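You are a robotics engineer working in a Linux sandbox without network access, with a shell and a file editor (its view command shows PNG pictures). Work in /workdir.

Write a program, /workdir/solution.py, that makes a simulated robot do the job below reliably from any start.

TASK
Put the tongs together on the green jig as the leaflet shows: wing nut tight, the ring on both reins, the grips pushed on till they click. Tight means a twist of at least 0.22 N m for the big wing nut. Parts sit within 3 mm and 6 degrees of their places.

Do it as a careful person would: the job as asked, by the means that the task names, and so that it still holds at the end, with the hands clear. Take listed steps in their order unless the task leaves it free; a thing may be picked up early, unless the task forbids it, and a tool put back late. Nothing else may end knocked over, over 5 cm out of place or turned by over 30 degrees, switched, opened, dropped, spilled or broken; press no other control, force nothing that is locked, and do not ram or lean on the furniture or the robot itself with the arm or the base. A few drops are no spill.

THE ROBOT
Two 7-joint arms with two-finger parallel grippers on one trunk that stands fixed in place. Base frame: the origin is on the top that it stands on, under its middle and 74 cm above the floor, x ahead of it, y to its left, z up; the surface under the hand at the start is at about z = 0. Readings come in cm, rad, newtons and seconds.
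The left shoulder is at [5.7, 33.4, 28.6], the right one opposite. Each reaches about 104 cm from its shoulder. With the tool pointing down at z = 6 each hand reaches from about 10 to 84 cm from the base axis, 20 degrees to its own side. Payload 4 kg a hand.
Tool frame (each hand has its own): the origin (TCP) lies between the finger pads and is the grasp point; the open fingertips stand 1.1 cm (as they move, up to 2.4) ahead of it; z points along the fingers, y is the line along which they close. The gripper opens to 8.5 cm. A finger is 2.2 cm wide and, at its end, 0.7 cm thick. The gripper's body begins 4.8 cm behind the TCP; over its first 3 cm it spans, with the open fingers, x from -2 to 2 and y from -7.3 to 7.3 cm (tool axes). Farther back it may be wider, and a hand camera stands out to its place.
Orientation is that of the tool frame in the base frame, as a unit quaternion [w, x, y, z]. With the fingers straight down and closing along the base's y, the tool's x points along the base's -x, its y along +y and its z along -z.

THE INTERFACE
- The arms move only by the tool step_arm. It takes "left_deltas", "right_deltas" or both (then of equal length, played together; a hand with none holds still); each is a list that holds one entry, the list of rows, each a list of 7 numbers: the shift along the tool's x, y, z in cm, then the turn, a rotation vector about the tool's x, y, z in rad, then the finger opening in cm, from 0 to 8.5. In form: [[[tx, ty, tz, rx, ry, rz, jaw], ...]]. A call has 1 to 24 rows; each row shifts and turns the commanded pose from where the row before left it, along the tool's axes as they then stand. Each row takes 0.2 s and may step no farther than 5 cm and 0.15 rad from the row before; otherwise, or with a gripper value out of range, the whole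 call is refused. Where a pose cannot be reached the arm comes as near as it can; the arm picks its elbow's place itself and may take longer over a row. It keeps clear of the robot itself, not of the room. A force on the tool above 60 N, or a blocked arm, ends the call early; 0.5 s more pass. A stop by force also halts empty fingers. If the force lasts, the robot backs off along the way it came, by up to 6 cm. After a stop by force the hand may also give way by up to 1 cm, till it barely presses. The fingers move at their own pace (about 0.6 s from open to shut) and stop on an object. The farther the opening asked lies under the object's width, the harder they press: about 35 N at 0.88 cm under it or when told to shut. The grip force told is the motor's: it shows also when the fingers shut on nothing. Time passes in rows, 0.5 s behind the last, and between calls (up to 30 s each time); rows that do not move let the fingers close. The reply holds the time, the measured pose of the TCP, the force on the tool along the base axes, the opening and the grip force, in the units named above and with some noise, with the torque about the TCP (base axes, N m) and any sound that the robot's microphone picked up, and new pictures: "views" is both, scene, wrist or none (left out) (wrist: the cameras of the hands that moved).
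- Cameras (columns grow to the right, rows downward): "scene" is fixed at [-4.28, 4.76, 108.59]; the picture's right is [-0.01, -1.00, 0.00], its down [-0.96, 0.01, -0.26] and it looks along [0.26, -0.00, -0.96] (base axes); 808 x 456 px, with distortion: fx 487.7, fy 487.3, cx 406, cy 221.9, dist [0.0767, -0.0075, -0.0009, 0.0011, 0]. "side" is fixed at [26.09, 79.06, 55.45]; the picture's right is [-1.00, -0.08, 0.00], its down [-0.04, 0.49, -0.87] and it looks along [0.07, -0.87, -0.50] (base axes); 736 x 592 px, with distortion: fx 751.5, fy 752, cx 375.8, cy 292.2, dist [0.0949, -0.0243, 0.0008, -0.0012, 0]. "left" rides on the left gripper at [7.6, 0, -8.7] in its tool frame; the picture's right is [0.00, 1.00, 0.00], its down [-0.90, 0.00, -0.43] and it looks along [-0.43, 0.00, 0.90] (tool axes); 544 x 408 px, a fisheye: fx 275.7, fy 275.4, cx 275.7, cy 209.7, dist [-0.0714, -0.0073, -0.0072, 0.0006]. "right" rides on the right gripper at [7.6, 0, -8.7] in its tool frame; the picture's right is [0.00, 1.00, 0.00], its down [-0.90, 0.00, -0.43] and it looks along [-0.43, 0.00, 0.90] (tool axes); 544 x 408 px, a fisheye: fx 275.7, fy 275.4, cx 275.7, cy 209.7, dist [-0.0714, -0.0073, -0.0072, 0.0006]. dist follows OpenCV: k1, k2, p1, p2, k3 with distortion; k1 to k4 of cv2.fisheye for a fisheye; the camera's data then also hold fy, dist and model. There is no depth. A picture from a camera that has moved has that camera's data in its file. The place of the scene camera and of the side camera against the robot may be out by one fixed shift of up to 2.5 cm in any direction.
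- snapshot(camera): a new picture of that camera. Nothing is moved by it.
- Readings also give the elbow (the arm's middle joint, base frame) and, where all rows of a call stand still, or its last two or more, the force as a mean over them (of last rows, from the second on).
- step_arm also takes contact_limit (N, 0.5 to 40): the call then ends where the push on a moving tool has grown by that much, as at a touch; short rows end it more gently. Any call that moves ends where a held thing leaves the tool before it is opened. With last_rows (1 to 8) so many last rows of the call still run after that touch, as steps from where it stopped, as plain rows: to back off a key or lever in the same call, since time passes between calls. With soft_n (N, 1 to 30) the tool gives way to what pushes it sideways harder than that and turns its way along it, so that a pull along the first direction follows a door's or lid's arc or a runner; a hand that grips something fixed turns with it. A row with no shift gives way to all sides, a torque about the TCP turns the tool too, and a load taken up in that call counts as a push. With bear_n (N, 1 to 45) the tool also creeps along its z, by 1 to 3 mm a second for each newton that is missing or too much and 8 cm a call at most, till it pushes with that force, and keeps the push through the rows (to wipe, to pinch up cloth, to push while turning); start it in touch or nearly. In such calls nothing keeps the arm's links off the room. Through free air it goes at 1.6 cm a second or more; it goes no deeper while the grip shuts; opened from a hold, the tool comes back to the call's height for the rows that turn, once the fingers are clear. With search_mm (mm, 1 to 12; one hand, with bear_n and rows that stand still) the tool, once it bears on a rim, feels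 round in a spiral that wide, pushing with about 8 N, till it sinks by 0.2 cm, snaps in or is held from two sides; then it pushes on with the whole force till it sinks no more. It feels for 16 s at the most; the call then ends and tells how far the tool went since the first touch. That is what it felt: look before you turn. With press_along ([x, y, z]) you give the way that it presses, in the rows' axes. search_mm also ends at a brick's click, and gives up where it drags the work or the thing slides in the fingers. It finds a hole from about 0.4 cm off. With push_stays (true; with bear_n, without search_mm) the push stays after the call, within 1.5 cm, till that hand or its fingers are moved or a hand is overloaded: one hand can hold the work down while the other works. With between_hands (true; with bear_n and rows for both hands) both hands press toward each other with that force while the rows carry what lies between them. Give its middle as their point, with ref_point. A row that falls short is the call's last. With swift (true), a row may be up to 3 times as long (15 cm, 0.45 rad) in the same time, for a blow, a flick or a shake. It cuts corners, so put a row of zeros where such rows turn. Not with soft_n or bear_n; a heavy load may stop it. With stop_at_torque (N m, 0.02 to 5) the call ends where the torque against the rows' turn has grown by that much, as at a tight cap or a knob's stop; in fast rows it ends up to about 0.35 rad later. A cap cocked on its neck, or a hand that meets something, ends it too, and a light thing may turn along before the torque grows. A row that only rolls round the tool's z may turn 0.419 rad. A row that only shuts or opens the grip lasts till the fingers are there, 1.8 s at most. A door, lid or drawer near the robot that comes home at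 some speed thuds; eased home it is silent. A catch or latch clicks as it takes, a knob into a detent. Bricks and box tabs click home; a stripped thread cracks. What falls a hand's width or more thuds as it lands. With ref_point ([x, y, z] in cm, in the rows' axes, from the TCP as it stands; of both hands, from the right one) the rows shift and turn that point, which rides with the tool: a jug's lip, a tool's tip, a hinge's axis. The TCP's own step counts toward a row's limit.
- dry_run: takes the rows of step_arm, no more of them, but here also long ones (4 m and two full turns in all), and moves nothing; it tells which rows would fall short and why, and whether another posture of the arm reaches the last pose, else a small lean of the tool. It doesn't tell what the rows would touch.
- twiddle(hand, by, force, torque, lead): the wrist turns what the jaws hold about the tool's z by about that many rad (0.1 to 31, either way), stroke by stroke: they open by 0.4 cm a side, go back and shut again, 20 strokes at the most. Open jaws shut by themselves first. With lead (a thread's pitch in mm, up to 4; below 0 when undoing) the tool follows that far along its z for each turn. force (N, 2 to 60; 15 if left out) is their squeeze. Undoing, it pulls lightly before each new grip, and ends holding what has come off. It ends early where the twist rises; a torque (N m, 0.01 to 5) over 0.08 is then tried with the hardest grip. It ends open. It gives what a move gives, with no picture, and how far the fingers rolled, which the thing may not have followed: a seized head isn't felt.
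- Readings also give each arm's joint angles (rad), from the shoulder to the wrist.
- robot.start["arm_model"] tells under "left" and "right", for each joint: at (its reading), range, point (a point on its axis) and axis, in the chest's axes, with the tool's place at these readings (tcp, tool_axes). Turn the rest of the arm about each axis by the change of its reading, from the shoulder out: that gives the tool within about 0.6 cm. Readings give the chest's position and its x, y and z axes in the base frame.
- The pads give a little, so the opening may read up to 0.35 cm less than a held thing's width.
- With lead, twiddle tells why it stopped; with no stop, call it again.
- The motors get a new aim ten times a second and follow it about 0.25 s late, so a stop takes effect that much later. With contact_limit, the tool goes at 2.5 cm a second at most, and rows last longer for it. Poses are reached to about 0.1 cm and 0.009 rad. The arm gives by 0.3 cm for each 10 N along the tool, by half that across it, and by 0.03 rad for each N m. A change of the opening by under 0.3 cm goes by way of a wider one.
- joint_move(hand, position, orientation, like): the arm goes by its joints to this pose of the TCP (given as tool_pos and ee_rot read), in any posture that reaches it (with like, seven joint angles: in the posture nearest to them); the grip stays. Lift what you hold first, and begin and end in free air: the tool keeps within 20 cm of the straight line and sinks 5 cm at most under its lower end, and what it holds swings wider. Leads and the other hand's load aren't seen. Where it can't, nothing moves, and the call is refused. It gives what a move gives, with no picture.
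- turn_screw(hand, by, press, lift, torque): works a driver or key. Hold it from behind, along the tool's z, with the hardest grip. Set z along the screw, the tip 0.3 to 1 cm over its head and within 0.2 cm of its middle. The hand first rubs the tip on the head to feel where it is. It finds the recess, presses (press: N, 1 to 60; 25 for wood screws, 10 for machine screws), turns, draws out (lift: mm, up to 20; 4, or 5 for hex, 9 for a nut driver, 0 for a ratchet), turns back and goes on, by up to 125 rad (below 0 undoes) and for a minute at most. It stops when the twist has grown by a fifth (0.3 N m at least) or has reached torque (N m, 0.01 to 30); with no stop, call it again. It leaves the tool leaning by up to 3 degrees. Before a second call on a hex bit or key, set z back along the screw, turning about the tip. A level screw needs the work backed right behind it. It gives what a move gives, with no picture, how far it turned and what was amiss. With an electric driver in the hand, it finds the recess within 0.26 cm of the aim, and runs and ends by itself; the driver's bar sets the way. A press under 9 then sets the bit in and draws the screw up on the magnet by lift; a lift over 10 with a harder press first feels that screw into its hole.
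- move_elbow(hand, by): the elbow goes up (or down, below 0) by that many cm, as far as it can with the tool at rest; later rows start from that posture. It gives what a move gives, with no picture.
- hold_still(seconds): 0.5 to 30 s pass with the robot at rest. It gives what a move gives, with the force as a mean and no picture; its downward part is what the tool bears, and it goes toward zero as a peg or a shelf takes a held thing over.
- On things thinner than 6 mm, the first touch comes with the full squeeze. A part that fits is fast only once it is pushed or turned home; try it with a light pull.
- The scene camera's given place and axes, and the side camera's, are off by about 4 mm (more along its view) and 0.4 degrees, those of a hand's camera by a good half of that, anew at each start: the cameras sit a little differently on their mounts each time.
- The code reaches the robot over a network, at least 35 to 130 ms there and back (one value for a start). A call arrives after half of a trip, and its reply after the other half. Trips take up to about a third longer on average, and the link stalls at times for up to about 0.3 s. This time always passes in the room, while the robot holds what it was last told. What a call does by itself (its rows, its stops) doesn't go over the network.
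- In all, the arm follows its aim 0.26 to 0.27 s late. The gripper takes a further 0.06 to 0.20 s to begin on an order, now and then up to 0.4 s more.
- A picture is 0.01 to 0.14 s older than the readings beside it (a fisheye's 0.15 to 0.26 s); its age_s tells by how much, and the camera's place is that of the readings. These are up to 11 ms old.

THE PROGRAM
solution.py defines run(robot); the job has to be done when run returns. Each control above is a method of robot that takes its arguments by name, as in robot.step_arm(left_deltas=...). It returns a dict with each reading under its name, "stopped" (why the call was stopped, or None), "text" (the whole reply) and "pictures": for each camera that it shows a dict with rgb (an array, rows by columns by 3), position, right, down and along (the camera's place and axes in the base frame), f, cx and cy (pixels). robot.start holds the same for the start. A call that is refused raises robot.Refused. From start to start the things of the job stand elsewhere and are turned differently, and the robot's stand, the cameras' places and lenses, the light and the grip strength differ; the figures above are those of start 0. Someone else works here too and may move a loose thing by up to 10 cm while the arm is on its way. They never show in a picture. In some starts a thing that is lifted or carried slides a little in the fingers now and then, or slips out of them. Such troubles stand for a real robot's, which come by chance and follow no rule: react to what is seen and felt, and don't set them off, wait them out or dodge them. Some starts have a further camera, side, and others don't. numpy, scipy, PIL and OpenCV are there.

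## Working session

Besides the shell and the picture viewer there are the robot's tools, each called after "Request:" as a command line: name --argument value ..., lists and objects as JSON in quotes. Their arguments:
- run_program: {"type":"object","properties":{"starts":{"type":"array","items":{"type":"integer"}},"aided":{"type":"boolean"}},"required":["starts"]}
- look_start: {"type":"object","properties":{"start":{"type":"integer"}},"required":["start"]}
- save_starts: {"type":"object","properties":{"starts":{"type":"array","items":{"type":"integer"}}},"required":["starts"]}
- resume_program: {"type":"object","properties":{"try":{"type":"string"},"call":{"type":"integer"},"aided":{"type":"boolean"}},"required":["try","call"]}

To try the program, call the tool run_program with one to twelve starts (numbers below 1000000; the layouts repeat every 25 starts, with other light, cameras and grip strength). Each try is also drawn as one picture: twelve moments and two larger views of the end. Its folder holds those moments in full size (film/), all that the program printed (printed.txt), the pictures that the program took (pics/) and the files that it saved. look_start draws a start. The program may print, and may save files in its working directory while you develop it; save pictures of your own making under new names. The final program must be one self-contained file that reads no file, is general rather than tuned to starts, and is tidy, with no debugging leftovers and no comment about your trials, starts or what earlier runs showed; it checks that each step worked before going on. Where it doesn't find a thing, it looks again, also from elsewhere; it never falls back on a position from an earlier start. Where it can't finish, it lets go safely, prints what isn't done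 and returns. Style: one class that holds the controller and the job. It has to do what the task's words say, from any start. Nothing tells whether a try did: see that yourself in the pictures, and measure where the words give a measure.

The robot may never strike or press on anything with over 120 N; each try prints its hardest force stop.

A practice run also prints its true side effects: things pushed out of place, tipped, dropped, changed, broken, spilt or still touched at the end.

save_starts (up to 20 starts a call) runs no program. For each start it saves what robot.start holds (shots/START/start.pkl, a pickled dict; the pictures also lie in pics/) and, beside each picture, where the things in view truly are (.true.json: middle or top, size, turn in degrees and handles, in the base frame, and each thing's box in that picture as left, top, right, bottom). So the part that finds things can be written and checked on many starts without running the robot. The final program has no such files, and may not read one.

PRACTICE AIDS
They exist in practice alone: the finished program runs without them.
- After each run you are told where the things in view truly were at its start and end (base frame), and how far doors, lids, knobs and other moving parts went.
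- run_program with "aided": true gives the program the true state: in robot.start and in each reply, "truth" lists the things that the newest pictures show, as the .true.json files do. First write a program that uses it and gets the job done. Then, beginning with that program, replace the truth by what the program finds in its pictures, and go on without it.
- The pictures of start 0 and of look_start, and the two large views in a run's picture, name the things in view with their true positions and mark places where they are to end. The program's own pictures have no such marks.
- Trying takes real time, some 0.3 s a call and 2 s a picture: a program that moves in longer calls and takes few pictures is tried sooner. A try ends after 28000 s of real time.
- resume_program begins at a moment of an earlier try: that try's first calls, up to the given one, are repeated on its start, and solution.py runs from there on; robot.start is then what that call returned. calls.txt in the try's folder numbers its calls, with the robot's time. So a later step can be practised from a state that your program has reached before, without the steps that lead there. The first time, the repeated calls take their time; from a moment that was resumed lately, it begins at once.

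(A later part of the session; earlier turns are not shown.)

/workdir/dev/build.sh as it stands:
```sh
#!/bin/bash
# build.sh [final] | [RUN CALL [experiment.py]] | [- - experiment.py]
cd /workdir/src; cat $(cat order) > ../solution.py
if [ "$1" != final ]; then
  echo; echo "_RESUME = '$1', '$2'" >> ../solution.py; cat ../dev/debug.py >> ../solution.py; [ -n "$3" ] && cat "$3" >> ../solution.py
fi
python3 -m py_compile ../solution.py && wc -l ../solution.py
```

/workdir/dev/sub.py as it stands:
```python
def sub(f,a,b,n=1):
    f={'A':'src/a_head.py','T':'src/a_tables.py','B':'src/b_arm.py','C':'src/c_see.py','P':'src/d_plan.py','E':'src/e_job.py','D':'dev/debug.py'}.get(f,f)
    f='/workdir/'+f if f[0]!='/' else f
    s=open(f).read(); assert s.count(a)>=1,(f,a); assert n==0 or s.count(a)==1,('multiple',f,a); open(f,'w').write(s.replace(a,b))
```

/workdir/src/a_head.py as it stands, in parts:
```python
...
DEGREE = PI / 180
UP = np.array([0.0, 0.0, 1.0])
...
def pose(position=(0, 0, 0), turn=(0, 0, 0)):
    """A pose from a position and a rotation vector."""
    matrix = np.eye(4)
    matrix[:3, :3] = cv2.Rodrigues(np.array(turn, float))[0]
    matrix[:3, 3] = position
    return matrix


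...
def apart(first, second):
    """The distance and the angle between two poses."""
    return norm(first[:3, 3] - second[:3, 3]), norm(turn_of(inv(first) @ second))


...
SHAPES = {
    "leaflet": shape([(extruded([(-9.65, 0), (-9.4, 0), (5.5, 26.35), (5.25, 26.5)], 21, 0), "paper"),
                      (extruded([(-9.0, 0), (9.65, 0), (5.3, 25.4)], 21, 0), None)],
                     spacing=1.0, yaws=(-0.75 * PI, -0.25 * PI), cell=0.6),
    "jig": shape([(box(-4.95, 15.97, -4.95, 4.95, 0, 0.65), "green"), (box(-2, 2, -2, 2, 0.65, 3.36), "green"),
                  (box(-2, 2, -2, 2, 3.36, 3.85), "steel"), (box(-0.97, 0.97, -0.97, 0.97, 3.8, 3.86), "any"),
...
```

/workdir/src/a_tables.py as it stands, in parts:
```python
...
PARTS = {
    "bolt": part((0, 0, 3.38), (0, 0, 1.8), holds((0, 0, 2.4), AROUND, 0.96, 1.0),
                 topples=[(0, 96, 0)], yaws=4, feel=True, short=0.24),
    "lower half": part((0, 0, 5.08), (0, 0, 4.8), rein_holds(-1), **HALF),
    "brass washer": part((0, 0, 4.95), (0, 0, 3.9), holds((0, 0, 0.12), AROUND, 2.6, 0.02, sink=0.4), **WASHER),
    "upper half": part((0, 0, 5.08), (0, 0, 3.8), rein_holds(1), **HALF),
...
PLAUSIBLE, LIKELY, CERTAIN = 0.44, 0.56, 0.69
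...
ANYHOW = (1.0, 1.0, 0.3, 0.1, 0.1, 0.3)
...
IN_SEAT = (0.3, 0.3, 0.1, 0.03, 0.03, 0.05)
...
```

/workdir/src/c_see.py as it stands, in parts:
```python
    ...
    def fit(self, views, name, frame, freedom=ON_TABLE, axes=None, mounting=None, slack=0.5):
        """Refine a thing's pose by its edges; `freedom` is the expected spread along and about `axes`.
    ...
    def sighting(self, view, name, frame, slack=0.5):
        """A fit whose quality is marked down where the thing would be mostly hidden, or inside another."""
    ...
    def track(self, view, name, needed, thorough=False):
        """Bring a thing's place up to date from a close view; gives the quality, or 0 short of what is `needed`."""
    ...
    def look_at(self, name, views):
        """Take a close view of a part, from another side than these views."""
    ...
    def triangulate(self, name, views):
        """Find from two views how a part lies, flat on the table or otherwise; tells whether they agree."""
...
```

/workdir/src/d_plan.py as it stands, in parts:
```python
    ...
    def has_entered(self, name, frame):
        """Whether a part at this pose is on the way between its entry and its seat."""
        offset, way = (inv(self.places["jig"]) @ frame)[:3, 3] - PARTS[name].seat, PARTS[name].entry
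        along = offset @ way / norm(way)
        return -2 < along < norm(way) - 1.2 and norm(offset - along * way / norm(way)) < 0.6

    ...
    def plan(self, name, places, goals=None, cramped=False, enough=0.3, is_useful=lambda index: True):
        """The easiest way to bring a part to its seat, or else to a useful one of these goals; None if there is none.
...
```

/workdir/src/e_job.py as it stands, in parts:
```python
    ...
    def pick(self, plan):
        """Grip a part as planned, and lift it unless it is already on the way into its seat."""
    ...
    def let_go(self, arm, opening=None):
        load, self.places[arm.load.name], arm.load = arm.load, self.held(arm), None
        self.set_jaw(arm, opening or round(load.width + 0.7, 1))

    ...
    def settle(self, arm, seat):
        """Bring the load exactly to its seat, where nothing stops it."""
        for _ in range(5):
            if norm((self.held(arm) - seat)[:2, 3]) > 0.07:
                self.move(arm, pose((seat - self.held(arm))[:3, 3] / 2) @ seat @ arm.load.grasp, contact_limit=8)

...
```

```bash
cd /workdir; export PYTHONPATH=dev:$PYTHONPATH; python3 - <<'EOF'
from sub import sub
sub('E','''            start = pads @ pose(-slide * UP, (0, turn or 0, 0)) @ inv(pads) @ frame
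''','''            start = pads @ pose(turn=(0, turn or 0, 0)) @ pose(-slide * UP) @ inv(pads) @ frame
''')
sub('C','''        """Whether a part is seen in its place, in these views or else from other sides."""
        before = self.places[name]
''','''        """Whether a part is seen in its place, in these views or else from other sides.

        Nothing stops the ring on the reins, so its place along them is measured more closely, from two sides.
        """
        before, offsets = self.places[name], []
''')
sub('C','''            along = norm((found.pose - seat)[:2, 3]) if name == "ring" else 0
            if found.quality > PLAUSIBLE and distance < 0.45 and along < 0.15 and angle < 6 * DEGREE:
                return True
''','''            if found.quality > PLAUSIBLE and distance < 0.45 and angle < 6 * DEGREE:
                offsets.append((inv(seat) @ found.pose)[0, 3])
                if name != "ring" or (len(offsets) > 1 and abs(np.mean(offsets)) < 0.13):
                    return True
''')
sub('E','''        if found.seen > 0.25:
''','''        if found.seen > 0.25 and not self.has_entered(name, self.places[name]):
''')
sub('D','_BUDGET = [3]','_BUDGET = [7]')
EOF
cat > /tmp/exp_ring.py <<'EOF'
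_job0=_job
def _job(robot):
    j=_job0(robot); j.skip-={"ring"}; j.skip|={"first grip","second grip"}; j.mounted-={"ring"}; return j
EOF
dev/build.sh 040_start0 265 /tmp/exp_ring.py; sed -n '265,267p' runs/040_start0/calls.txt | cut -c1-150
```

```text
1475 ../solution.py
265 775.6 s step_arm
266 791.1 s joint_move
267 792.0 s step_arm
```

Request:
resume_program --try "040_start0" --call 265 --aided true

```text
start 0: the program ran to its end; ended at 1912 s after 156 calls; force stops 0; side effects: none; picture: runs/041_start0/film.png
truly, at the start (base frame, cm): pivot bolt middle [21.8, 18.9, 2.2], turned 43.0 degrees; grooved tong half middle [22.2, -5.1, 2.6], turned -137.0 degrees; brass washer middle [37.5, 28.8, 2.3], turned -124.0 degrees; grooved tong half middle [27.8, -5.1, 2.6], turned 106.0 degrees; steel washer middle [34.2, 23.8, 2.3], turned -124.0 degrees; rein ring middle [45.3, -10.0, 1.0], turned 1.0 degrees; big wing nut middle [12.7, 2.2, 1.1], turned 168.0 degrees; wooden grip middle [34.7, -40.9, 1.1], turned -112.0 degrees; wooden grip middle [52.6, -37.4, 1.1], turned -122.0 degrees; leaflet middle [61.1, -8.6, 13.3], turned -88.0 degrees; tong rest middle [25.0, -3.5, 1.1], turned -90.0 degrees; peg board middle [35.9, 26.3, 1.4], turned -124.0 degrees
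truly, at the end (base frame, cm): pivot bolt middle [39.5, 4.0, 5.5], turned -4.0 degrees; grooved tong half middle [38.9, -4.1, 5.1], turned -45.0 degrees; brass washer middle [39.5, 4.0, 5.0], turned -135.0 degrees; grooved tong half middle [40.1, -4.1, 5.1], turned 135.0 degrees; steel washer middle [39.5, 4.1, 6.2], turned -117.0 degrees; rein ring middle [39.4, -13.0, 4.9], turned 90.0 degrees; big wing nut middle [39.5, 4.0, 7.4], turned -125.0 degrees; wooden grip middle [34.7, -40.9, 1.1], turned -112.0 degrees; wooden grip middle [52.6, -37.4, 1.1], turned -122.0 degrees; peg board middle [35.8, 26.3, 1.4], turned -124.0 degrees
solution.py:1405: UserWarning: Gimbal lock detected. Setting third angle to zero since it is not possible to uniquely determine all angles.
  if not self.depth: _log("  fit v%d" % views[0].n, name, self.rel(f.pose), "d", _show(inv(frame) @ f.pose), "q%.2f s%.2f c%.2f seen%.2f" % (f.quality, f.support, f.contrast, f.seen), self.truth(name))
Trying again: the ring cannot be made out.
Trying again: there is no way to take the ring.
Trying again: the ring cannot be made out.
The tongs are put together.
```

```bash
cd /workdir; grep -E "STEP|SETBACK|PICK|fit v[0-9]+ ring|spot" runs/041_start0/log.txt | cut -c1-170 | awk 'NR<=14 || NR%6==0' | head -60
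```

```text
STEP survey call 265 t 777 real 812 cpu 0
STEP keep_at_hand wing nut call 265 t 777 real 812 cpu 0
STEP keep_at_hand ring call 265 t 777 real 812 cpu 0
STEP keep_at_hand first grip call 265 t 777 real 812 cpu 0
STEP keep_at_hand second grip call 265 t 777 real 812 cpu 0
STEP mount bolt call 265 t 777 real 812 cpu 0
STEP mount lower half call 265 t 777 real 812 cpu 0
STEP mount brass washer call 265 t 777 real 812 cpu 0
STEP mount upper half call 265 t 777 real 812 cpu 0
STEP mount steel washer call 265 t 777 real 812 cpu 0
STEP mount wing nut call 265 t 777 real 812 cpu 0
STEP mount ring call 265 t 777 real 812 cpu 0
  fit v56 ring [17.23 0.02 4.96|1.0 -0.2 -179.8] d [-0.13 -0.02 -0.09|1.0 -0.2 0.2] q0.79 s0.88 c0.57 seen0.88 T[17.29 -0.02  4.9 ] y180 t0
  fit v57 ring [17.30 0.03 4.96|-0.4 -2.4 179.6] d [-0.20 -0.03 -0.09|-0.4 -2.4 -0.4] q0.64 s0.74 c0.41 seen0.76 T[17.29 -0.02  4.9 ] y180 t0
  spot v60 ring r2 [17.02 0.11 1.95|-155.9 86.6 -156.0] q0.55 seen0.65 T[17.29 -0.02  4.9 ] y180 t0
  fit v60 ring [17.19 1.81 1.35|17.4 51.7 7.7] d [0.63 0.10 0.02|8.5 -34.0 10.6] q0.33 s0.34 c0.30 seen0.61 T[17.29 -0.02  4.9 ] y180 t0
  fit v60 ring [17.37 1.69 2.59|-105.7 -2.9 0.1] d [0.29 -0.58 -0.13|-10.6 0.2 1.1] q0.48 s0.52 c0.39 seen0.77 T[17.29 -0.02  4.9 ] y180 t0
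  fit v60 ring [17.68 1.99 3.53|67.4 81.0 157.1] d [-1.51 -0.66 0.09|-0.7 -8.5 12.3] q0.17 s0.20 c0.10 seen0.53 T[17.29 -0.02  4.9 ] y180 t0
  fit v60 ring [17.68 1.99 3.53|112.4 -80.9 -22.7] d [1.51 -0.66 -0.09|0.7 -8.5 -12.4] q0.17 s0.20 c0.10 seen0.53 T[17.29 -0.02  4.9 ] y180 t0
  fit v60 ring [17.29 2.16 0.70|-76.0 90.0 0.0] d [-0.00 0.18 0.38|0.3 0.0 0.0] q0.13 s0.16 c0.04 seen0.59 T[17.29 -0.02  4.9 ] y180 t0
  fit v61 ring [18.47 0.29 2.48|0.4 -75.0 -0.5] d [0.58 -0.04 0.48|-1.9 1.5 2.3] q0.38 s0.39 c0.35 seen0.61 T[17.29 -0.02  4.9 ] y180 t0
  fit v61 ring [18.43 0.01 2.30|-160.6 2.2 78.6] d [-0.32 -0.48 -0.40|5.7 -2.0 13.4] q0.13 s0.19 c0.00 seen0.88 T[17.29 -0.02  4.9 ] y180 t0
  fit v61 ring [18.35 0.27 2.63|179.0 -10.3 -179.9] d [0.63 -0.05 -0.70|1.6 -3.2 1.6] q0.38 s0.39 c0.36 seen0.60 T[17.29 -0.02  4.9 ] y180 t0
  fit v61 ring [18.35 1.05 3.48|-92.9 -76.3 -176.2] d [1.48 0.80 -0.77|0.3 2.2 27.1] q0.11 s0.16 c-0.02 seen0.63 T[17.29 -0.02  4.9 ] y180 t0
  spot v63 ring  [17.80 1.71 1.04|-3.7 1.5 179.7] q0.81 seen0.60 T[17.29 -0.02  4.9 ] y180 t0
  spot v65 ring r13 [15.90 0.57 1.95|63.4 86.3 62.4] q0.64 seen0.62 T[17.29 -0.02  4.9 ] y180 t0
  fit v64 ring [15.65 0.43 0.14|-6.4 14.8 -94.6] d [0.25 -0.29 -1.80|-7.8 11.4 -3.9] q0.06 s0.10 c-0.03 seen0.54 T[17.29 -0.02  4.9 ] y180 t0
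  fit v64 ring [15.71 0.63 0.78|7.7 -13.9 76.4] d [-0.01 0.23 -1.17|8.6 -10.3 -12.7] q0.08 s0.12 c-0.01 seen0.51 T[17.29 -0.02  4.9 ] y180 t0
  fit v64 ring [15.23 0.73 1.09|-1.2 11.7 0.3] d [-0.70 0.09 -0.85|-4.6 13.4 0.7] q0.49 s0.79 c-0.20 seen0.46 T[17.29 -0.02  4.9 ] y180 t0
  fit v64 ring [15.09 0.76 1.40|-85.0 2.1 91.1] d [0.14 0.54 0.82|6.6 -2.3 5.3] q0.14 s0.29 c-0.19 seen0.51 T[17.29 -0.02  4.9 ] y180 t0
  fit v65 ring [15.86 0.75 1.88|-82.4 82.6 -78.3] d [0.09 0.17 -0.05|-5.3 -0.0 -10.5] q0.37 s0.43 c0.24 seen0.65 T[17.29 -0.02  4.9 ] y180 t0
  fit v65 ring [15.16 0.67 1.51|82.8 2.1 -0.6] d [-0.75 -0.42 -0.06|-10.5 0.3 -3.8] q0.36 s0.48 c0.09 seen0.47 T[17.29 -0.02  4.9 ] y180 t0
  fit v65 ring [15.15 0.65 1.51|-97.5 2.2 -0.6] d [-0.76 0.43 0.04|-10.8 -0.3 3.9] q0.36 s0.47 c0.09 seen0.47 T[17.29 -0.02  4.9 ] y180 t0
  fit v65 ring [15.32 1.28 3.57|-129.2 83.6 -39.0] d [-1.59 0.55 0.79|-1.7 7.2 -3.4] q0.23 s0.28 c0.11 seen0.35 T[17.29 -0.02  4.9 ] y180 t0
  fit v65 ring [15.74 0.08 1.67|95.8 -2.3 -80.6] d [0.51 -0.25 0.15|4.5 10.6 5.3] q0.28 s0.36 c0.09 seen0.60 T[17.29 -0.02  4.9 ] y180 t0
  fit v69 ring [17.39 2.07 0.95|10.3 51.3 6.3] d [0.22 -0.00 0.36|1.7 -37.7 3.7] q0.16 s0.22 c0.02 seen0.69 T[17.29 -0.02  4.9 ] y180 t0
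  fit v68 ring [17.04 2.28 1.39|86.9 -78.5 92.4] d [0.21 -0.22 0.02|-0.1 -0.1 -13.2] q0.36 s0.33 c0.41 seen0.69 T[17.29 -0.02  4.9 ] y180 t0
  fit v68 ring [17.27 1.96 2.53|99.1 0.4 179.7] d [-0.27 1.37 -0.07|10.8 0.1 0.3] q0.49 s0.55 c0.36 seen0.69 T[17.29 -0.02  4.9 ] y180 t0
  fit v68 ring [16.97 0.86 0.71|91.5 28.2 89.8] d [-1.22 -0.42 -0.05|2.0 0.5 -29.9] q0.41 s0.37 c0.48 seen0.57 T[17.29 -0.02  4.9 ] y180 t0
  fit v68 ring [17.26 2.42 3.47|137.3 -0.5 -0.1] d [0.26 -0.42 -2.29|-44.3 -0.3 -0.3] q0.49 s0.52 c0.40 seen0.66 T[17.29 -0.02  4.9 ] y180 t0
  spot v70 ring r2 [14.38 3.68 6.78|-3.7 -5.5 -103.5] q0.29 seen0.79 T[17.29 -0.02  4.9 ] y180 t0
  fit v69 ring [17.12 1.77 0.77|-7.7 56.8 -7.3] d [0.39 -0.32 0.09|0.4 -32.3 -6.1] q0.22 s0.28 c0.08 seen0.69 T[17.29 -0.02  4.9 ] y180 t0
  fit v69 ring [16.44 1.73 1.04|178.2 -14.4 -90.3] d [0.35 0.59 0.11|-2.5 16.0 -0.3] q0.35 s0.38 c0.28 seen0.31 T[17.29 -0.02  4.9 ] y180 t0
  fit v69 ring [16.66 1.64 -1.14|-91.0 -5.9 -90.7] d [0.50 2.29 -0.39|-1.8 0.1 -7.6] q0.17 s0.23 c0.02 seen0.51 T[17.29 -0.02  4.9 ] y180 t0
  fit v69 ring [16.67 1.84 0.80|30.0 11.8 -179.9] d [0.36 0.25 -0.36|31.7 11.1 0.9] q0.32 s0.47 c-0.04 seen0.74 T[17.29 -0.02  4.9 ] y180 t0
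  spot v72 ring r2 [16.97 0.21 1.18|121.0 87.0 120.6] q0.51 seen0.76 T[17.29 -0.02  4.9 ] y180 t0
  fit v72 ring [17.25 0.58 1.73|-179.6 0.6 179.6] d [-0.01 -0.06 -0.78|5.6 0.2 0.0] q0.40 s0.46 c0.28 seen0.65 T[17.29 -0.02  4.9 ] y180 t0
  fit v72 ring [14.95 1.62 -0.42|107.8 49.1 -153.0] d [1.43 2.33 0.76|-0.1 21.5 39.4] q0.07 s0.07 c0.08 seen0.29 T[17.29 -0.02  4.9 ] y180 t0
  fit v72 ring [17.27 1.71 0.93|74.9 0.5 179.4] d [-0.00 -0.13 0.99|-9.9 -0.2 0.2] q0.33 s0.40 c0.17 seen0.65 T[17.29 -0.02  4.9 ] y180 t0
  fit v72 ring [17.27 1.70 0.93|104.5 -0.5 -0.6] d [0.00 -0.13 -0.98|9.3 -0.2 -0.2] q0.33 s0.39 c0.17 seen0.65 T[17.29 -0.02  4.9 ] y180 t0
  fit v72 ring [16.95 0.55 0.70|-179.4 90.0 0.0] d [0.00 0.07 0.06|0.5 0.0 -0.0] q0.36 s0.36 c0.34 seen0.66 T[17.29 -0.02  4.9 ] y180 t0
  fit v73 ring [16.63 0.10 1.91|178.8 46.9 -1.1] d [-0.61 0.53 -1.00|-8.9 -47.3 6.4] q0.28 s0.36 c0.09 seen0.59 T[17.29 -0.02  4.9 ] y180 t0
  fit v73 ring [17.06 0.88 2.47|85.6 1.6 -90.6] d [-0.30 1.48 0.19|-5.1 -0.2 3.6] q0.25 s0.28 c0.20 seen0.60 T[17.29 -0.02  4.9 ] y180 t0
  fit v73 ring [17.02 0.38 1.05|178.2 57.3 -2.2] d [-0.11 0.33 0.23|0.4 31.9 6.4] q0.31 s0.40 c0.11 seen0.64 T[17.29 -0.02  4.9 ] y180 t0
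  fit v73 ring [16.15 1.65 1.21|-79.6 21.3 -0.2] d [-1.11 -0.17 0.94|5.5 1.8 22.0] q0.32 s0.41 c0.13 seen0.43 T[17.29 -0.02  4.9 ] y180 t0
  spot v75 ring  [17.81 1.75 0.98|-3.7 1.5 179.6] q0.81 seen0.60 T[17.29 -0.02  4.9 ] y180 t0
  fit v79 ring [17.29 0.05 4.89|0.1 0.3 179.9] d [-0.19 -0.05 -0.16|0.1 0.3 -0.1] q0.76 s0.75 c0.77 seen0.76 T[17.29 -0.02  4.9 ] y180 t0
  spot v81 ring r13 [15.88 -0.73 1.97|-76.3 87.0 -75.1] q0.66 seen0.59 T[17.29 -0.02  4.9 ] y180 t0
  fit v80 ring [18.07 0.28 -0.10|-1.2 13.3 -93.5] d [0.53 1.03 -1.01|-2.7 4.6 -3.4] q0.11 s0.18 c-0.06 seen0.75 T[17.29 -0.02  4.9 ] y180 t0
  fit v80 ring [17.17 0.30 -0.21|-2.4 -13.9 89.2] d [-0.54 -0.12 -1.09|-0.6 -5.4 -0.8] q0.13 s0.20 c-0.05 seen0.61 T[17.29 -0.02  4.9 ] y180 t0
```

```bash
cd /workdir; grep -E "STEP|SETBACK|PICK|fit v[0-9]+ ring|spot" runs/041_start0/log.txt | cut -c1-150 | sed -n '13,23p';  awk '/PICK/{f=1} f' runs/041_start0/log.txt | cut -c1-170 | sed -e 's/ Tz [-0-9.]*//' | head -36
```

```text
  fit v56 ring [17.23 0.02 4.96|1.0 -0.2 -179.8] d [-0.13 -0.02 -0.09|1.0 -0.2 0.2] q0.79 s0.88 c0.57 seen0.88 T[17.29 -0.02  4.9 ] y180 t0
  fit v57 ring [17.30 0.03 4.96|-0.4 -2.4 179.6] d [-0.20 -0.03 -0.09|-0.4 -2.4 -0.4] q0.64 s0.74 c0.41 seen0.76 T[17.29 -0.02  4.9 ] y180 t0
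  fit v58 ring [17.28 0.03 4.94|-0.2 -0.3 179.5] d [-0.18 -0.03 -0.11|-0.2 -0.3 -0.5] q0.73 s0.91 c0.32 seen0.87 T[17.29 -0.02  4.9 ] y180 t0
  fit v59 ring [17.26 0.04 4.89|-0.2 0.4 -179.8] d [-0.16 -0.04 -0.16|-0.2 0.4 0.2] q0.76 s0.75 c0.77 seen0.76 T[17.29 -0.02  4.9 ] y180 t0
  fit v60 ring [17.01 -0.59 6.83|19.2 -3.8 179.8] d [0.09 0.59 1.78|19.2 -3.8 -0.2] q0.54 s0.57 c0.46 seen0.89 T[17.29 -0.02  4.9 ] y180 t0
  spot v60 ring r2 [17.02 0.11 1.95|-155.9 86.6 -156.0] q0.55 seen0.65 T[17.29 -0.02  4.9 ] y180 t0
  spot v60 ring r13 [17.12 1.76 1.99|128.0 83.6 -51.8] q0.64 seen0.55 T[17.29 -0.02  4.9 ] y180 t0
  fit v61 ring [17.43 1.72 1.92|171.4 53.9 -7.1] d [0.09 0.03 -0.30|0.2 31.9 0.1] q0.25 s0.33 c0.04 seen0.73 T[17.29 -0.02  4.9 ] y180 t0
  spot v61 ring r2 [16.00 0.36 2.14|-52.0 87.6 126.8] q0.50 seen0.60 T[17.29 -0.02  4.9 ] y180 t0
  spot v61 ring r13 [15.79 0.38 1.75|11.9 77.4 9.9] q0.50 seen0.63 T[17.29 -0.02  4.9 ] y180 t0
  fit v60 ring [17.21 1.89 1.62|173.6 71.2 -11.5] d [0.36 -0.16 -0.06|5.8 14.5 -1.2] q0.30 s0.29 c0.33 seen0.65 T[17.29 -0.02  4.9 ] y180 t0
 PICK ring right cost 0.4 open 8.1 out [0. 0.]  grasp [0.01 0.00 1.07|-0.0 0.5 0.0] goal [17.10 -0.00 5.05|0.0 0.0 0.0]
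   #404 r join  [17.28 -0.06 12.43|5.2 0.2 -0.4] e [-0.01 -0.01 -0.01] F [-0.7 -0.4  0. ] w 8.52 g0  
   #405 r step8 cont=6 [17.31 0.00 8.78|5.1 0.1 -0.4] e [ 0.05 -0.04  0.02] F [ 0.4 -0.7  0.2] w 8.11 g0  
   #406 r step2  [17.31 0.00 8.81|5.3 0.1 -0.4] e [ 0.05 -0.04  0.05] F [ 0.7 -0.5 -0.4] w 8.11 g0  
  fit v125 ring [17.41 -0.04 4.67|5.3 -0.5 2.8] d [0.13 -0.09 0.01|0.0 0.3 3.1] q0.71 s0.70 c0.74 seen0.70 T[17.29 -0.02  4.9 ] y180 t0
  fit v125 ring [17.41 -0.04 4.67|5.3 -0.5 2.8] d [-0.07 -0.09 0.01|0.0 0.3 3.1] q0.71 s0.70 c0.74 seen0.70 T[17.29 -0.02  4.9 ] y180 t0
  fit v125 ring [17.41 -0.04 4.67|5.3 -0.5 2.8] d [0.33 -0.09 0.01|0.0 0.3 3.1] q0.71 s0.70 c0.74 seen0.70 T[17.29 -0.02  4.9 ] y180 t0
   #407 r step1  [17.31 0.00 8.80|5.3 0.1 -0.4] e [ 0.05 -0.04  0.04] F [ 1.  -0.1  0. ] w 8.11 g0  
   #408 r step9 cont=5 [17.12 -0.08 5.81|5.1 0.1 -0.4] e [-0.03  0.15  0.07] F [-0.8  0.5 -0.4] w 8.11 g0  
   #409 r step2  [17.12 -0.08 5.84|5.1 0.1 -0.4] e [-0.03  0.15  0.1 ] F [0.3 0.6 1.1] w 6.7 g35  
   #410 r step3 cont=8 [16.83 0.06 6.20|-0.0 0.5 -0.0] e [ 0.06  0.12 -0.03] F [ 0.6  1.1 -1.8] w 6.7 g35 held [16.98 0.06 5.02|-0.0 -0.0 -0.0] 
   #411 r step1 cont=8 [16.92 0.05 6.14|-0.0 0.5 -0.0] e [ 0.08  0.1  -0.1 ] F [-0.3  1.1 -1.4] w 6.7 g35 held [17.07 0.05 4.96|-0.0 -0.0 -0.0] 
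   #412 r step2  [16.94 0.07 6.23|-0.0 0.5 -0.0] e [ 0.1   0.08 -0.01] F [-0.7  0.5 -0.3] w 7.31 g0  
   #413 r step5  [16.98 -0.14 12.48|0.1 0.6 -0.0] e [-0.11  0.04  0.09] F [0.6 0.1 0.5] w 7.31 g0  
   #414 r step2  [16.99 -0.14 12.47|0.1 0.6 -0.0] e [-0.11  0.03  0.08] F [ 0.3 -1.2  0.1] w 8.52 g0  
  fit v126 ring [16.99 -0.01 4.90|-0.2 -1.8 0.7] d [-0.11 -0.01 -0.15|-0.2 -1.8 0.7] q0.73 s0.71 c0.77 seen0.76 T[16.99 -0.12  4.9 ] y180 t0
   #415 r join  [17.10 0.04 15.02|0.1 -0.1 90.3] e [ 0.04 -0.   -0.03] F [ 0.6 -0.1  0.5] w 8.52 g0  
   #416 r step2  [17.10 0.03 15.01|0.1 -0.1 90.2] e [ 0.03 -0.   -0.04] F [-0.3  1.1 -1. ] w 8.52 g0  
  fit v127 ring [16.97 -0.10 5.07|-1.7 0.3 -0.1] d [-0.13 -0.10 0.02|-1.7 0.3 -0.1] q0.80 s0.86 c0.67 seen0.88 T[16.99 -0.12  4.9 ] y180 t0
STEP mount first grip call 416 t 1885 real 2258 cpu 471
STEP mount second grip call 416 t 1885 real 2258 cpu 471
STEP mount ring call 416 t 1885 real 2258 cpu 471
   #417 r join  [17.10 0.03 15.01|0.1 -0.1 90.2] e [ 0.03 -0.   -0.04] F [-1.3  0.4  0.8] w 8.52 g0  
   #418 r step2  [17.10 0.03 15.01|0.1 -0.1 90.2] e [ 0.03 -0.   -0.04] F [-0.7 -0.7  0.4] w 8.52 g0  
  fit v128 ring [16.97 -0.11 5.07|-1.6 0.0 -0.2] d [-0.13 -0.11 0.02|-1.6 0.0 -0.2] q0.79 s0.84 c0.67 seen0.88 T[16.99 -0.12  4.9 ] y180 t0
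   #419 r join  [17.09 0.00 15.07|-0.2 0.0 -179.7] e [0.   0.01 0.02] F [-0.2 -0.8  0.4] w 8.52 g0  
   #420 r step2  [17.09 0.01 15.07|-0.2 0.0 -179.5] e [0.01 0.01 0.02] F [ 0.9  0.5 -0.1] w 8.52 g0  
  fit v129 ring [17.04 0.01 4.99|0.3 0.4 0.0] d [-0.06 0.01 -0.06|0.3 0.4 0.0] q0.63 s0.75 c0.37 seen0.76 T[16.99 -0.12  4.9 ] y180 t0
   #421 r join  [46.97 -4.40 29.96|0.2 0.2 -90.0] e [ 0.04  0.04 -0.04] F [-0.7 -0.4  0. ] w 8.52 g0  
END t 1912 real 2286 cpu 473
JIG [39.56 3.99 0.00|0.0 0.0 -90.2]
```

```bash
cd /workdir; export PYTHONPATH=dev:$PYTHONPATH; python3 - <<'EOF'
from sub import sub
sub('C','''        """Whether a part is seen in its place, in these views or else from other sides.

        Nothing stops the ring on the reins, so its place along them is measured more closely, from two sides.
        """
        before, offsets = self.places[name], []
''','''        """Whether a part is seen in its place, in these views or else from other sides."""
        before = self.places[name]
''')
sub('C','''                offsets.append((inv(seat) @ found.pose)[0, 3])
                if name != "ring" or (len(offsets) > 1 and abs(np.mean(offsets)) < 0.13):
                    return True
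''','''                return True
''')
sub('C','''    def triangulate(self, name, views):
        """Find from two views how a part lies, flat on the table or otherwise; tells whether they agree."""
        thing, frame, topples = SHAPES[name], self.places[name], PARTS[name].topples
        middle, free = pose((thing.low + thing.high) / 2), self.fit(views, name, frame, ANYHOW, slack=0.8)
''','''    def triangulate(self, name, views, guesses):
        """Find from two views how a part lies, flat on the table or otherwise; tells whether they agree."""
        thing, frame, topples = SHAPES[name], self.places[name], PARTS[name].topples
        middle = pose((thing.low + thing.high) / 2)
        free = max((self.fit(views, name, guess, ANYHOW, slack=slack) for guess in guesses for slack in (0.3, 0.8)),
                   key=quality)
''')
sub('C','''        views, best = [], PLAUSIBLE - 0.06
        for _ in range(3):
            before = self.places[name]
            views.append(self.look_at(name, views))
            if name in self.strayed:
                best = max(best, self.track(views[-1], name, best, thorough=True))
                if len(views) > 1 and best > PLAUSIBLE - 0.06 and self.triangulate(name, views[-2:]):
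                    return views[-1]
            elif self.track(views[-1], name, LIKELY - 0.06, thorough=True) and apart(before, self.places[name])[0] < 4:
                return views[-1]
''','''        views, guesses, best = [], [], PLAUSIBLE - 0.06
        for _ in range(3):
            guesses.append(self.places[name])
            views.append(self.look_at(name, views))
            if name in self.strayed:
                best = max(best, self.track(views[-1], name, best, thorough=True))
                if len(views) > 1 and self.triangulate(name, views[-2:], [*guesses, self.places[name]]):
                    return views[-1]
            elif (self.track(views[-1], name, LIKELY - 0.06, thorough=True)
                  and apart(guesses[-1], self.places[name])[0] < 4):
                return views[-1]
''')
sub('C','''        best = self.sighting(view, name, self.places[name], slack=1.0)
''','''        best = max((self.sighting(view, name, self.places[name], slack) for slack in (0.3, 1.0)), key=quality)
''')
sub('E','''        self.mounted.add(name)
        self.tried = []
''','''        if name == "ring":
            self.adjust_ring()
        self.mounted.add(name)
        self.tried = []

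    def adjust_ring(self):
        """Nothing stops the ring on the reins: measure from two sides where it hangs, and shift it to its place."""
        seat = self.places["ring"]
        for _ in range(4):
            views = []
            for _ in range(2):
                views.append(self.look_at("ring", views))
            offset = (inv(seat) @ self.fit(views, "ring", seat, IN_SEAT).pose)[:3, 3]
            self.places["ring"] = seat @ pose(offset)
            if abs(offset[0]) < 0.13 or not (plan := self.plan("ring", self.places)):
                return
            self.pick(plan)
            self.settle(plan.arm, plan.goal)
            self.let_go(plan.arm)
        raise RuntimeError("the ring does not stay at its place")
''')
EOF
grep -n "def settle" -A6 src/e_job.py
```

```text
125:    def settle(self, arm, seat):
126-        """Bring the load exactly to its seat, where nothing stops it."""
127-        for _ in range(5):
128-            if norm((self.held(arm) - seat)[:2, 3]) > 0.07:
129-                self.move(arm, pose((seat - self.held(arm))[:3, 3] / 2) @ seat @ arm.load.grasp, contact_limit=8)
130-
131-    def wind(self, arm):
```

```bash
cd /workdir; export PYTHONPATH=dev:$PYTHONPATH; python3 - <<'EOF'
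from sub import sub
sub('C','''                if len(views) > 1 and self.triangulate(name, views[-2:], [*guesses, self.places[name]]):
''','''                if (len(views) > 1 and best > PLAUSIBLE - 0.06
                        and self.triangulate(name, views[-2:], [*guesses, self.places[name]])):
''')
sub('E','''            views = []
            for _ in range(2):
                views.append(self.look_at("ring", views))
            offset = (inv(seat) @ self.fit(views, "ring", seat, IN_SEAT).pose)[:3, 3]
            self.places["ring"] = seat @ pose(offset)
            if abs(offset[0]) < 0.13 or not (plan := self.plan("ring", self.places)):
                return
            self.pick(plan)
''','''            view = self.look_at("ring", [])
            found = self.fit([view, self.look_at("ring", [view])], "ring", seat, IN_SEAT)
            offset = (inv(seat) @ found.pose)[:3, 3]
            self.places["ring"] = seat @ pose(offset)
            if found.quality > PLAUSIBLE and abs(offset[0]) < 0.13:
                return
            if found.quality <= PLAUSIBLE or not (plan := self.plan("ring", self.places)):
                break
            self.pick(plan)
''')
sub('E','raise RuntimeError("the ring does not stay at its place")','raise RuntimeError("the ring does not get to its place")')
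EOF
dev/build.sh 040_start0 265 /tmp/exp_ring.py
```

```text
1493 ../solution.py
```

Request:
resume_program --try "040_start0" --call 265 --aided true

```text
start 0: the program ran to its end; ended at 887 s after 27 calls; force stops 0; side effects: none; picture: runs/042_start0/film.png
truly, at the start (base frame, cm): pivot bolt middle [21.8, 18.9, 2.2], turned 43.0 degrees; grooved tong half middle [22.2, -5.1, 2.6], turned -137.0 degrees; brass washer middle [37.5, 28.8, 2.3], turned -124.0 degrees; grooved tong half middle [27.8, -5.1, 2.6], turned 106.0 degrees; steel washer middle [34.2, 23.8, 2.3], turned -124.0 degrees; rein ring middle [45.3, -10.0, 1.0], turned 1.0 degrees; big wing nut middle [12.7, 2.2, 1.1], turned 168.0 degrees; wooden grip middle [34.7, -40.9, 1.1], turned -112.0 degrees; wooden grip middle [52.6, -37.4, 1.1], turned -122.0 degrees; leaflet middle [61.1, -8.6, 13.3], turned -88.0 degrees; tong rest middle [25.0, -3.5, 1.1], turned -90.0 degrees; peg board middle [35.9, 26.3, 1.4], turned -124.0 degrees
truly, at the end (base frame, cm): pivot bolt middle [39.5, 4.0, 5.5], turned -4.0 degrees; grooved tong half middle [38.9, -4.1, 5.1], turned -45.0 degrees; grooved tong half middle [40.1, -4.1, 5.1], turned 134.0 degrees; steel washer middle [39.5, 4.1, 6.2], turned -117.0 degrees; rein ring middle [39.6, -13.2, 4.9], turned 90.0 degrees; big wing nut middle [39.5, 4.0, 7.4], turned -125.0 degrees; wooden grip middle [34.7, -40.9, 1.1], turned -112.0 degrees; wooden grip middle [52.6, -37.4, 1.1], turned -122.0 degrees; peg board middle [35.8, 26.3, 1.4], turned -124.0 degrees
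The tongs are put together.
```

```bash
cd /workdir; awk '/STEP mount ring/{f=1} f' runs/042_start0/log.txt | cut -c1-170 | sed -e 's/ Tz [-0-9.]*//' | grep -v "step2 " | head -46
```

```text
STEP mount ring call 265 t 777 real 1 cpu 0
   #266 r join  [17.06 -0.03 15.03|0.1 -0.2 90.3] e [-0.03  0.04 -0.02] F [-0.6 -0.4  0. ] w 8.52 g0  
  fit v56 ring [17.23 0.05 4.95|0.8 0.1 -180.0] d [-0.13 -0.05 -0.10|0.8 0.1 0.0] q0.78 s0.87 c0.57 seen0.88 T[17.29 -0.02  4.9 ] y180 t0
   #268 r join  [17.06 -0.03 15.03|0.1 -0.2 90.3] e [-0.03  0.04 -0.02] F [-0.5  0.  -0.3] w 8.52 g0  
   #270 r join  [17.04 -0.04 15.06|-0.2 0.0 -179.7] e [-0.04  0.06  0.01] F [-0.6  1.3  0.5] w 8.52 g0  
  fit v57 ring [17.23 0.04 4.87|0.6 -0.8 180.0] d [-0.13 -0.04 -0.18|0.6 -0.8 -0.0] q0.70 s0.79 c0.52 seen0.81 T[17.29 -0.02  4.9 ] y180 t0
STEP mount first grip call 271 t 797 real 23 cpu 2
STEP mount second grip call 271 t 797 real 23 cpu 2
STEP mount ring call 271 t 797 real 23 cpu 2
   #272 r join  [17.07 0.01 15.05|0.2 -0.1 89.9] e [0.01 0.03 0.  ] F [-0.2  0.1 -0.4] w 8.52 g0  
  fit v59 ring [17.27 0.02 4.95|2.5 -0.1 -180.0] d [-0.17 -0.02 -0.10|2.5 -0.1 0.0] q0.79 s0.88 c0.58 seen0.86 T[17.29 -0.02  4.9 ] y180 t0
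   #274 r join  [17.08 0.01 15.05|0.2 -0.1 89.9] e [0.01 0.02 0.  ] F [-0.1 -0.1  0.3] w 8.52 g0  
   #276 r join  [17.07 0.02 15.00|-0.1 -0.1 -179.7] e [ 0.02  0.03 -0.05] F [-0.1  0.7 -0.2] w 8.52 g0  
  fit v60 ring [17.26 0.07 4.80|0.5 -0.6 179.9] d [-0.16 -0.07 -0.25|0.5 -0.6 -0.1] q0.71 s0.78 c0.52 seen0.77 T[17.29 -0.02  4.9 ] y180 t0
 PICK ring right cost 0.0 open 8.1 out [-0. -0.]  grasp [0.00 0.00 1.07|0.0 0.0 -0.0] goal [17.10 -0.00 5.05|0.0 0.0 180.0]
   #278 r join  [17.31 0.02 12.40|-0.2 0.0 -179.7] e [-0.04 -0.06  0.02] F [-0.9  0.5 -0.4] w 8.52 g0  
   #279 r step9 cont=6 [17.27 -0.04 8.22|-0.2 0.0 -179.7] e [-0.1  -0.02  0.01] F [0.1 0.  0.3] w 8.11 g0  
  fit v62 ring [17.19 -0.01 4.80|0.0 0.0 179.5] d [0.07 0.08 0.00|0.0 0.0 -0.5] q0.70 s0.74 c0.60 seen0.73 T[17.29 -0.02  4.9 ] y180 t0
  fit v62 ring [17.19 -0.01 4.80|0.0 0.0 179.5] d [-0.13 0.08 0.00|0.0 0.0 -0.5] q0.70 s0.75 c0.60 seen0.73 T[17.29 -0.02  4.9 ] y180 t0
  fit v62 ring [17.19 -0.01 4.80|0.0 0.0 179.5] d [0.27 0.08 0.00|0.0 0.0 -0.5] q0.71 s0.75 c0.60 seen0.73 T[17.29 -0.02  4.9 ] y180 t0
   #281 r step1  [17.26 -0.04 8.25|-0.2 0.0 -179.7] e [-0.1  -0.01  0.04] F [0.2 0.7 0.4] w 8.11 g0  
   #282 r step7 cont=5 [17.25 0.05 5.90|-0.2 0.0 -179.7] e [-0.01  0.    0.03] F [ 0.1 -0.4  0.7] w 8.11 g0  
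   #284 r step1 cont=8 [17.06 -0.14 6.30|0.0 0.0 -179.7] e [-0.11 -0.03  0.01] F [ 0.3 -0.8 -1.6] w 6.61 g35 held [17.05 -0.14 5.19|0.0 0.0 -179.7] 
   #285 r step1 cont=8 [17.12 0.03 6.09|-0.2 0.0 -179.7] e [-0.04  0.02 -0.  ] F [ 0.5 -1.2 -1.2] w 6.61 g35 held [17.11 0.04 4.98|-0.2 0.0 -179.7] 
   #287 r step5  [17.21 0.26 12.36|-0.2 0.0 -179.8] e [ 0.19 -0.07 -0.02] F [-0.2  0.  -0.9] w 7.32 g0  
   #288 r join  [17.12 0.06 14.98|-0.2 -0.1 89.9] e [ 0.03 -0.02  0.  ] F [ 0.5  0.6 -0.9] w 7.32 g0  
   #290 r join  [17.13 0.06 14.97|-0.2 0.0 -179.5] e [ 0.03 -0.03 -0.01] F [-0.2 -0.1  1. ] w 8.53 g0  
  fit v63 ring [17.15 0.09 4.92|1.0 0.6 -179.4] d [-0.05 -0.09 -0.13|1.0 0.6 0.6] q0.70 s0.77 c0.54 seen0.82 T[17.19  0.08  4.9 ] y180 t0
   #292 r join  [47.02 -4.46 30.02|-0.2 0.1 -90.1] e [-0.02 -0.01  0.02] F [-0.5  0.5  0.6] w 8.53 g0  
END t 887 real 107 cpu 8
JIG [39.56 3.99 0.00|0.0 0.0 -90.2]
```

```bash
cd /workdir; export PYTHONPATH=dev:$PYTHONPATH; python3 - <<'EOF'
from sub import sub
sub('E','abs(offset[0]) < 0.13','abs(offset[0]) < 0.11')
sub('D','_BUDGET = [7]','_BUDGET = [4]')
sub('D','import pickle as _pk,','import warnings as _w; _w.simplefilter("ignore")\nimport pickle as _pk,')
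EOF
dev/build.sh
```

```text
1491 ../solution.py
```

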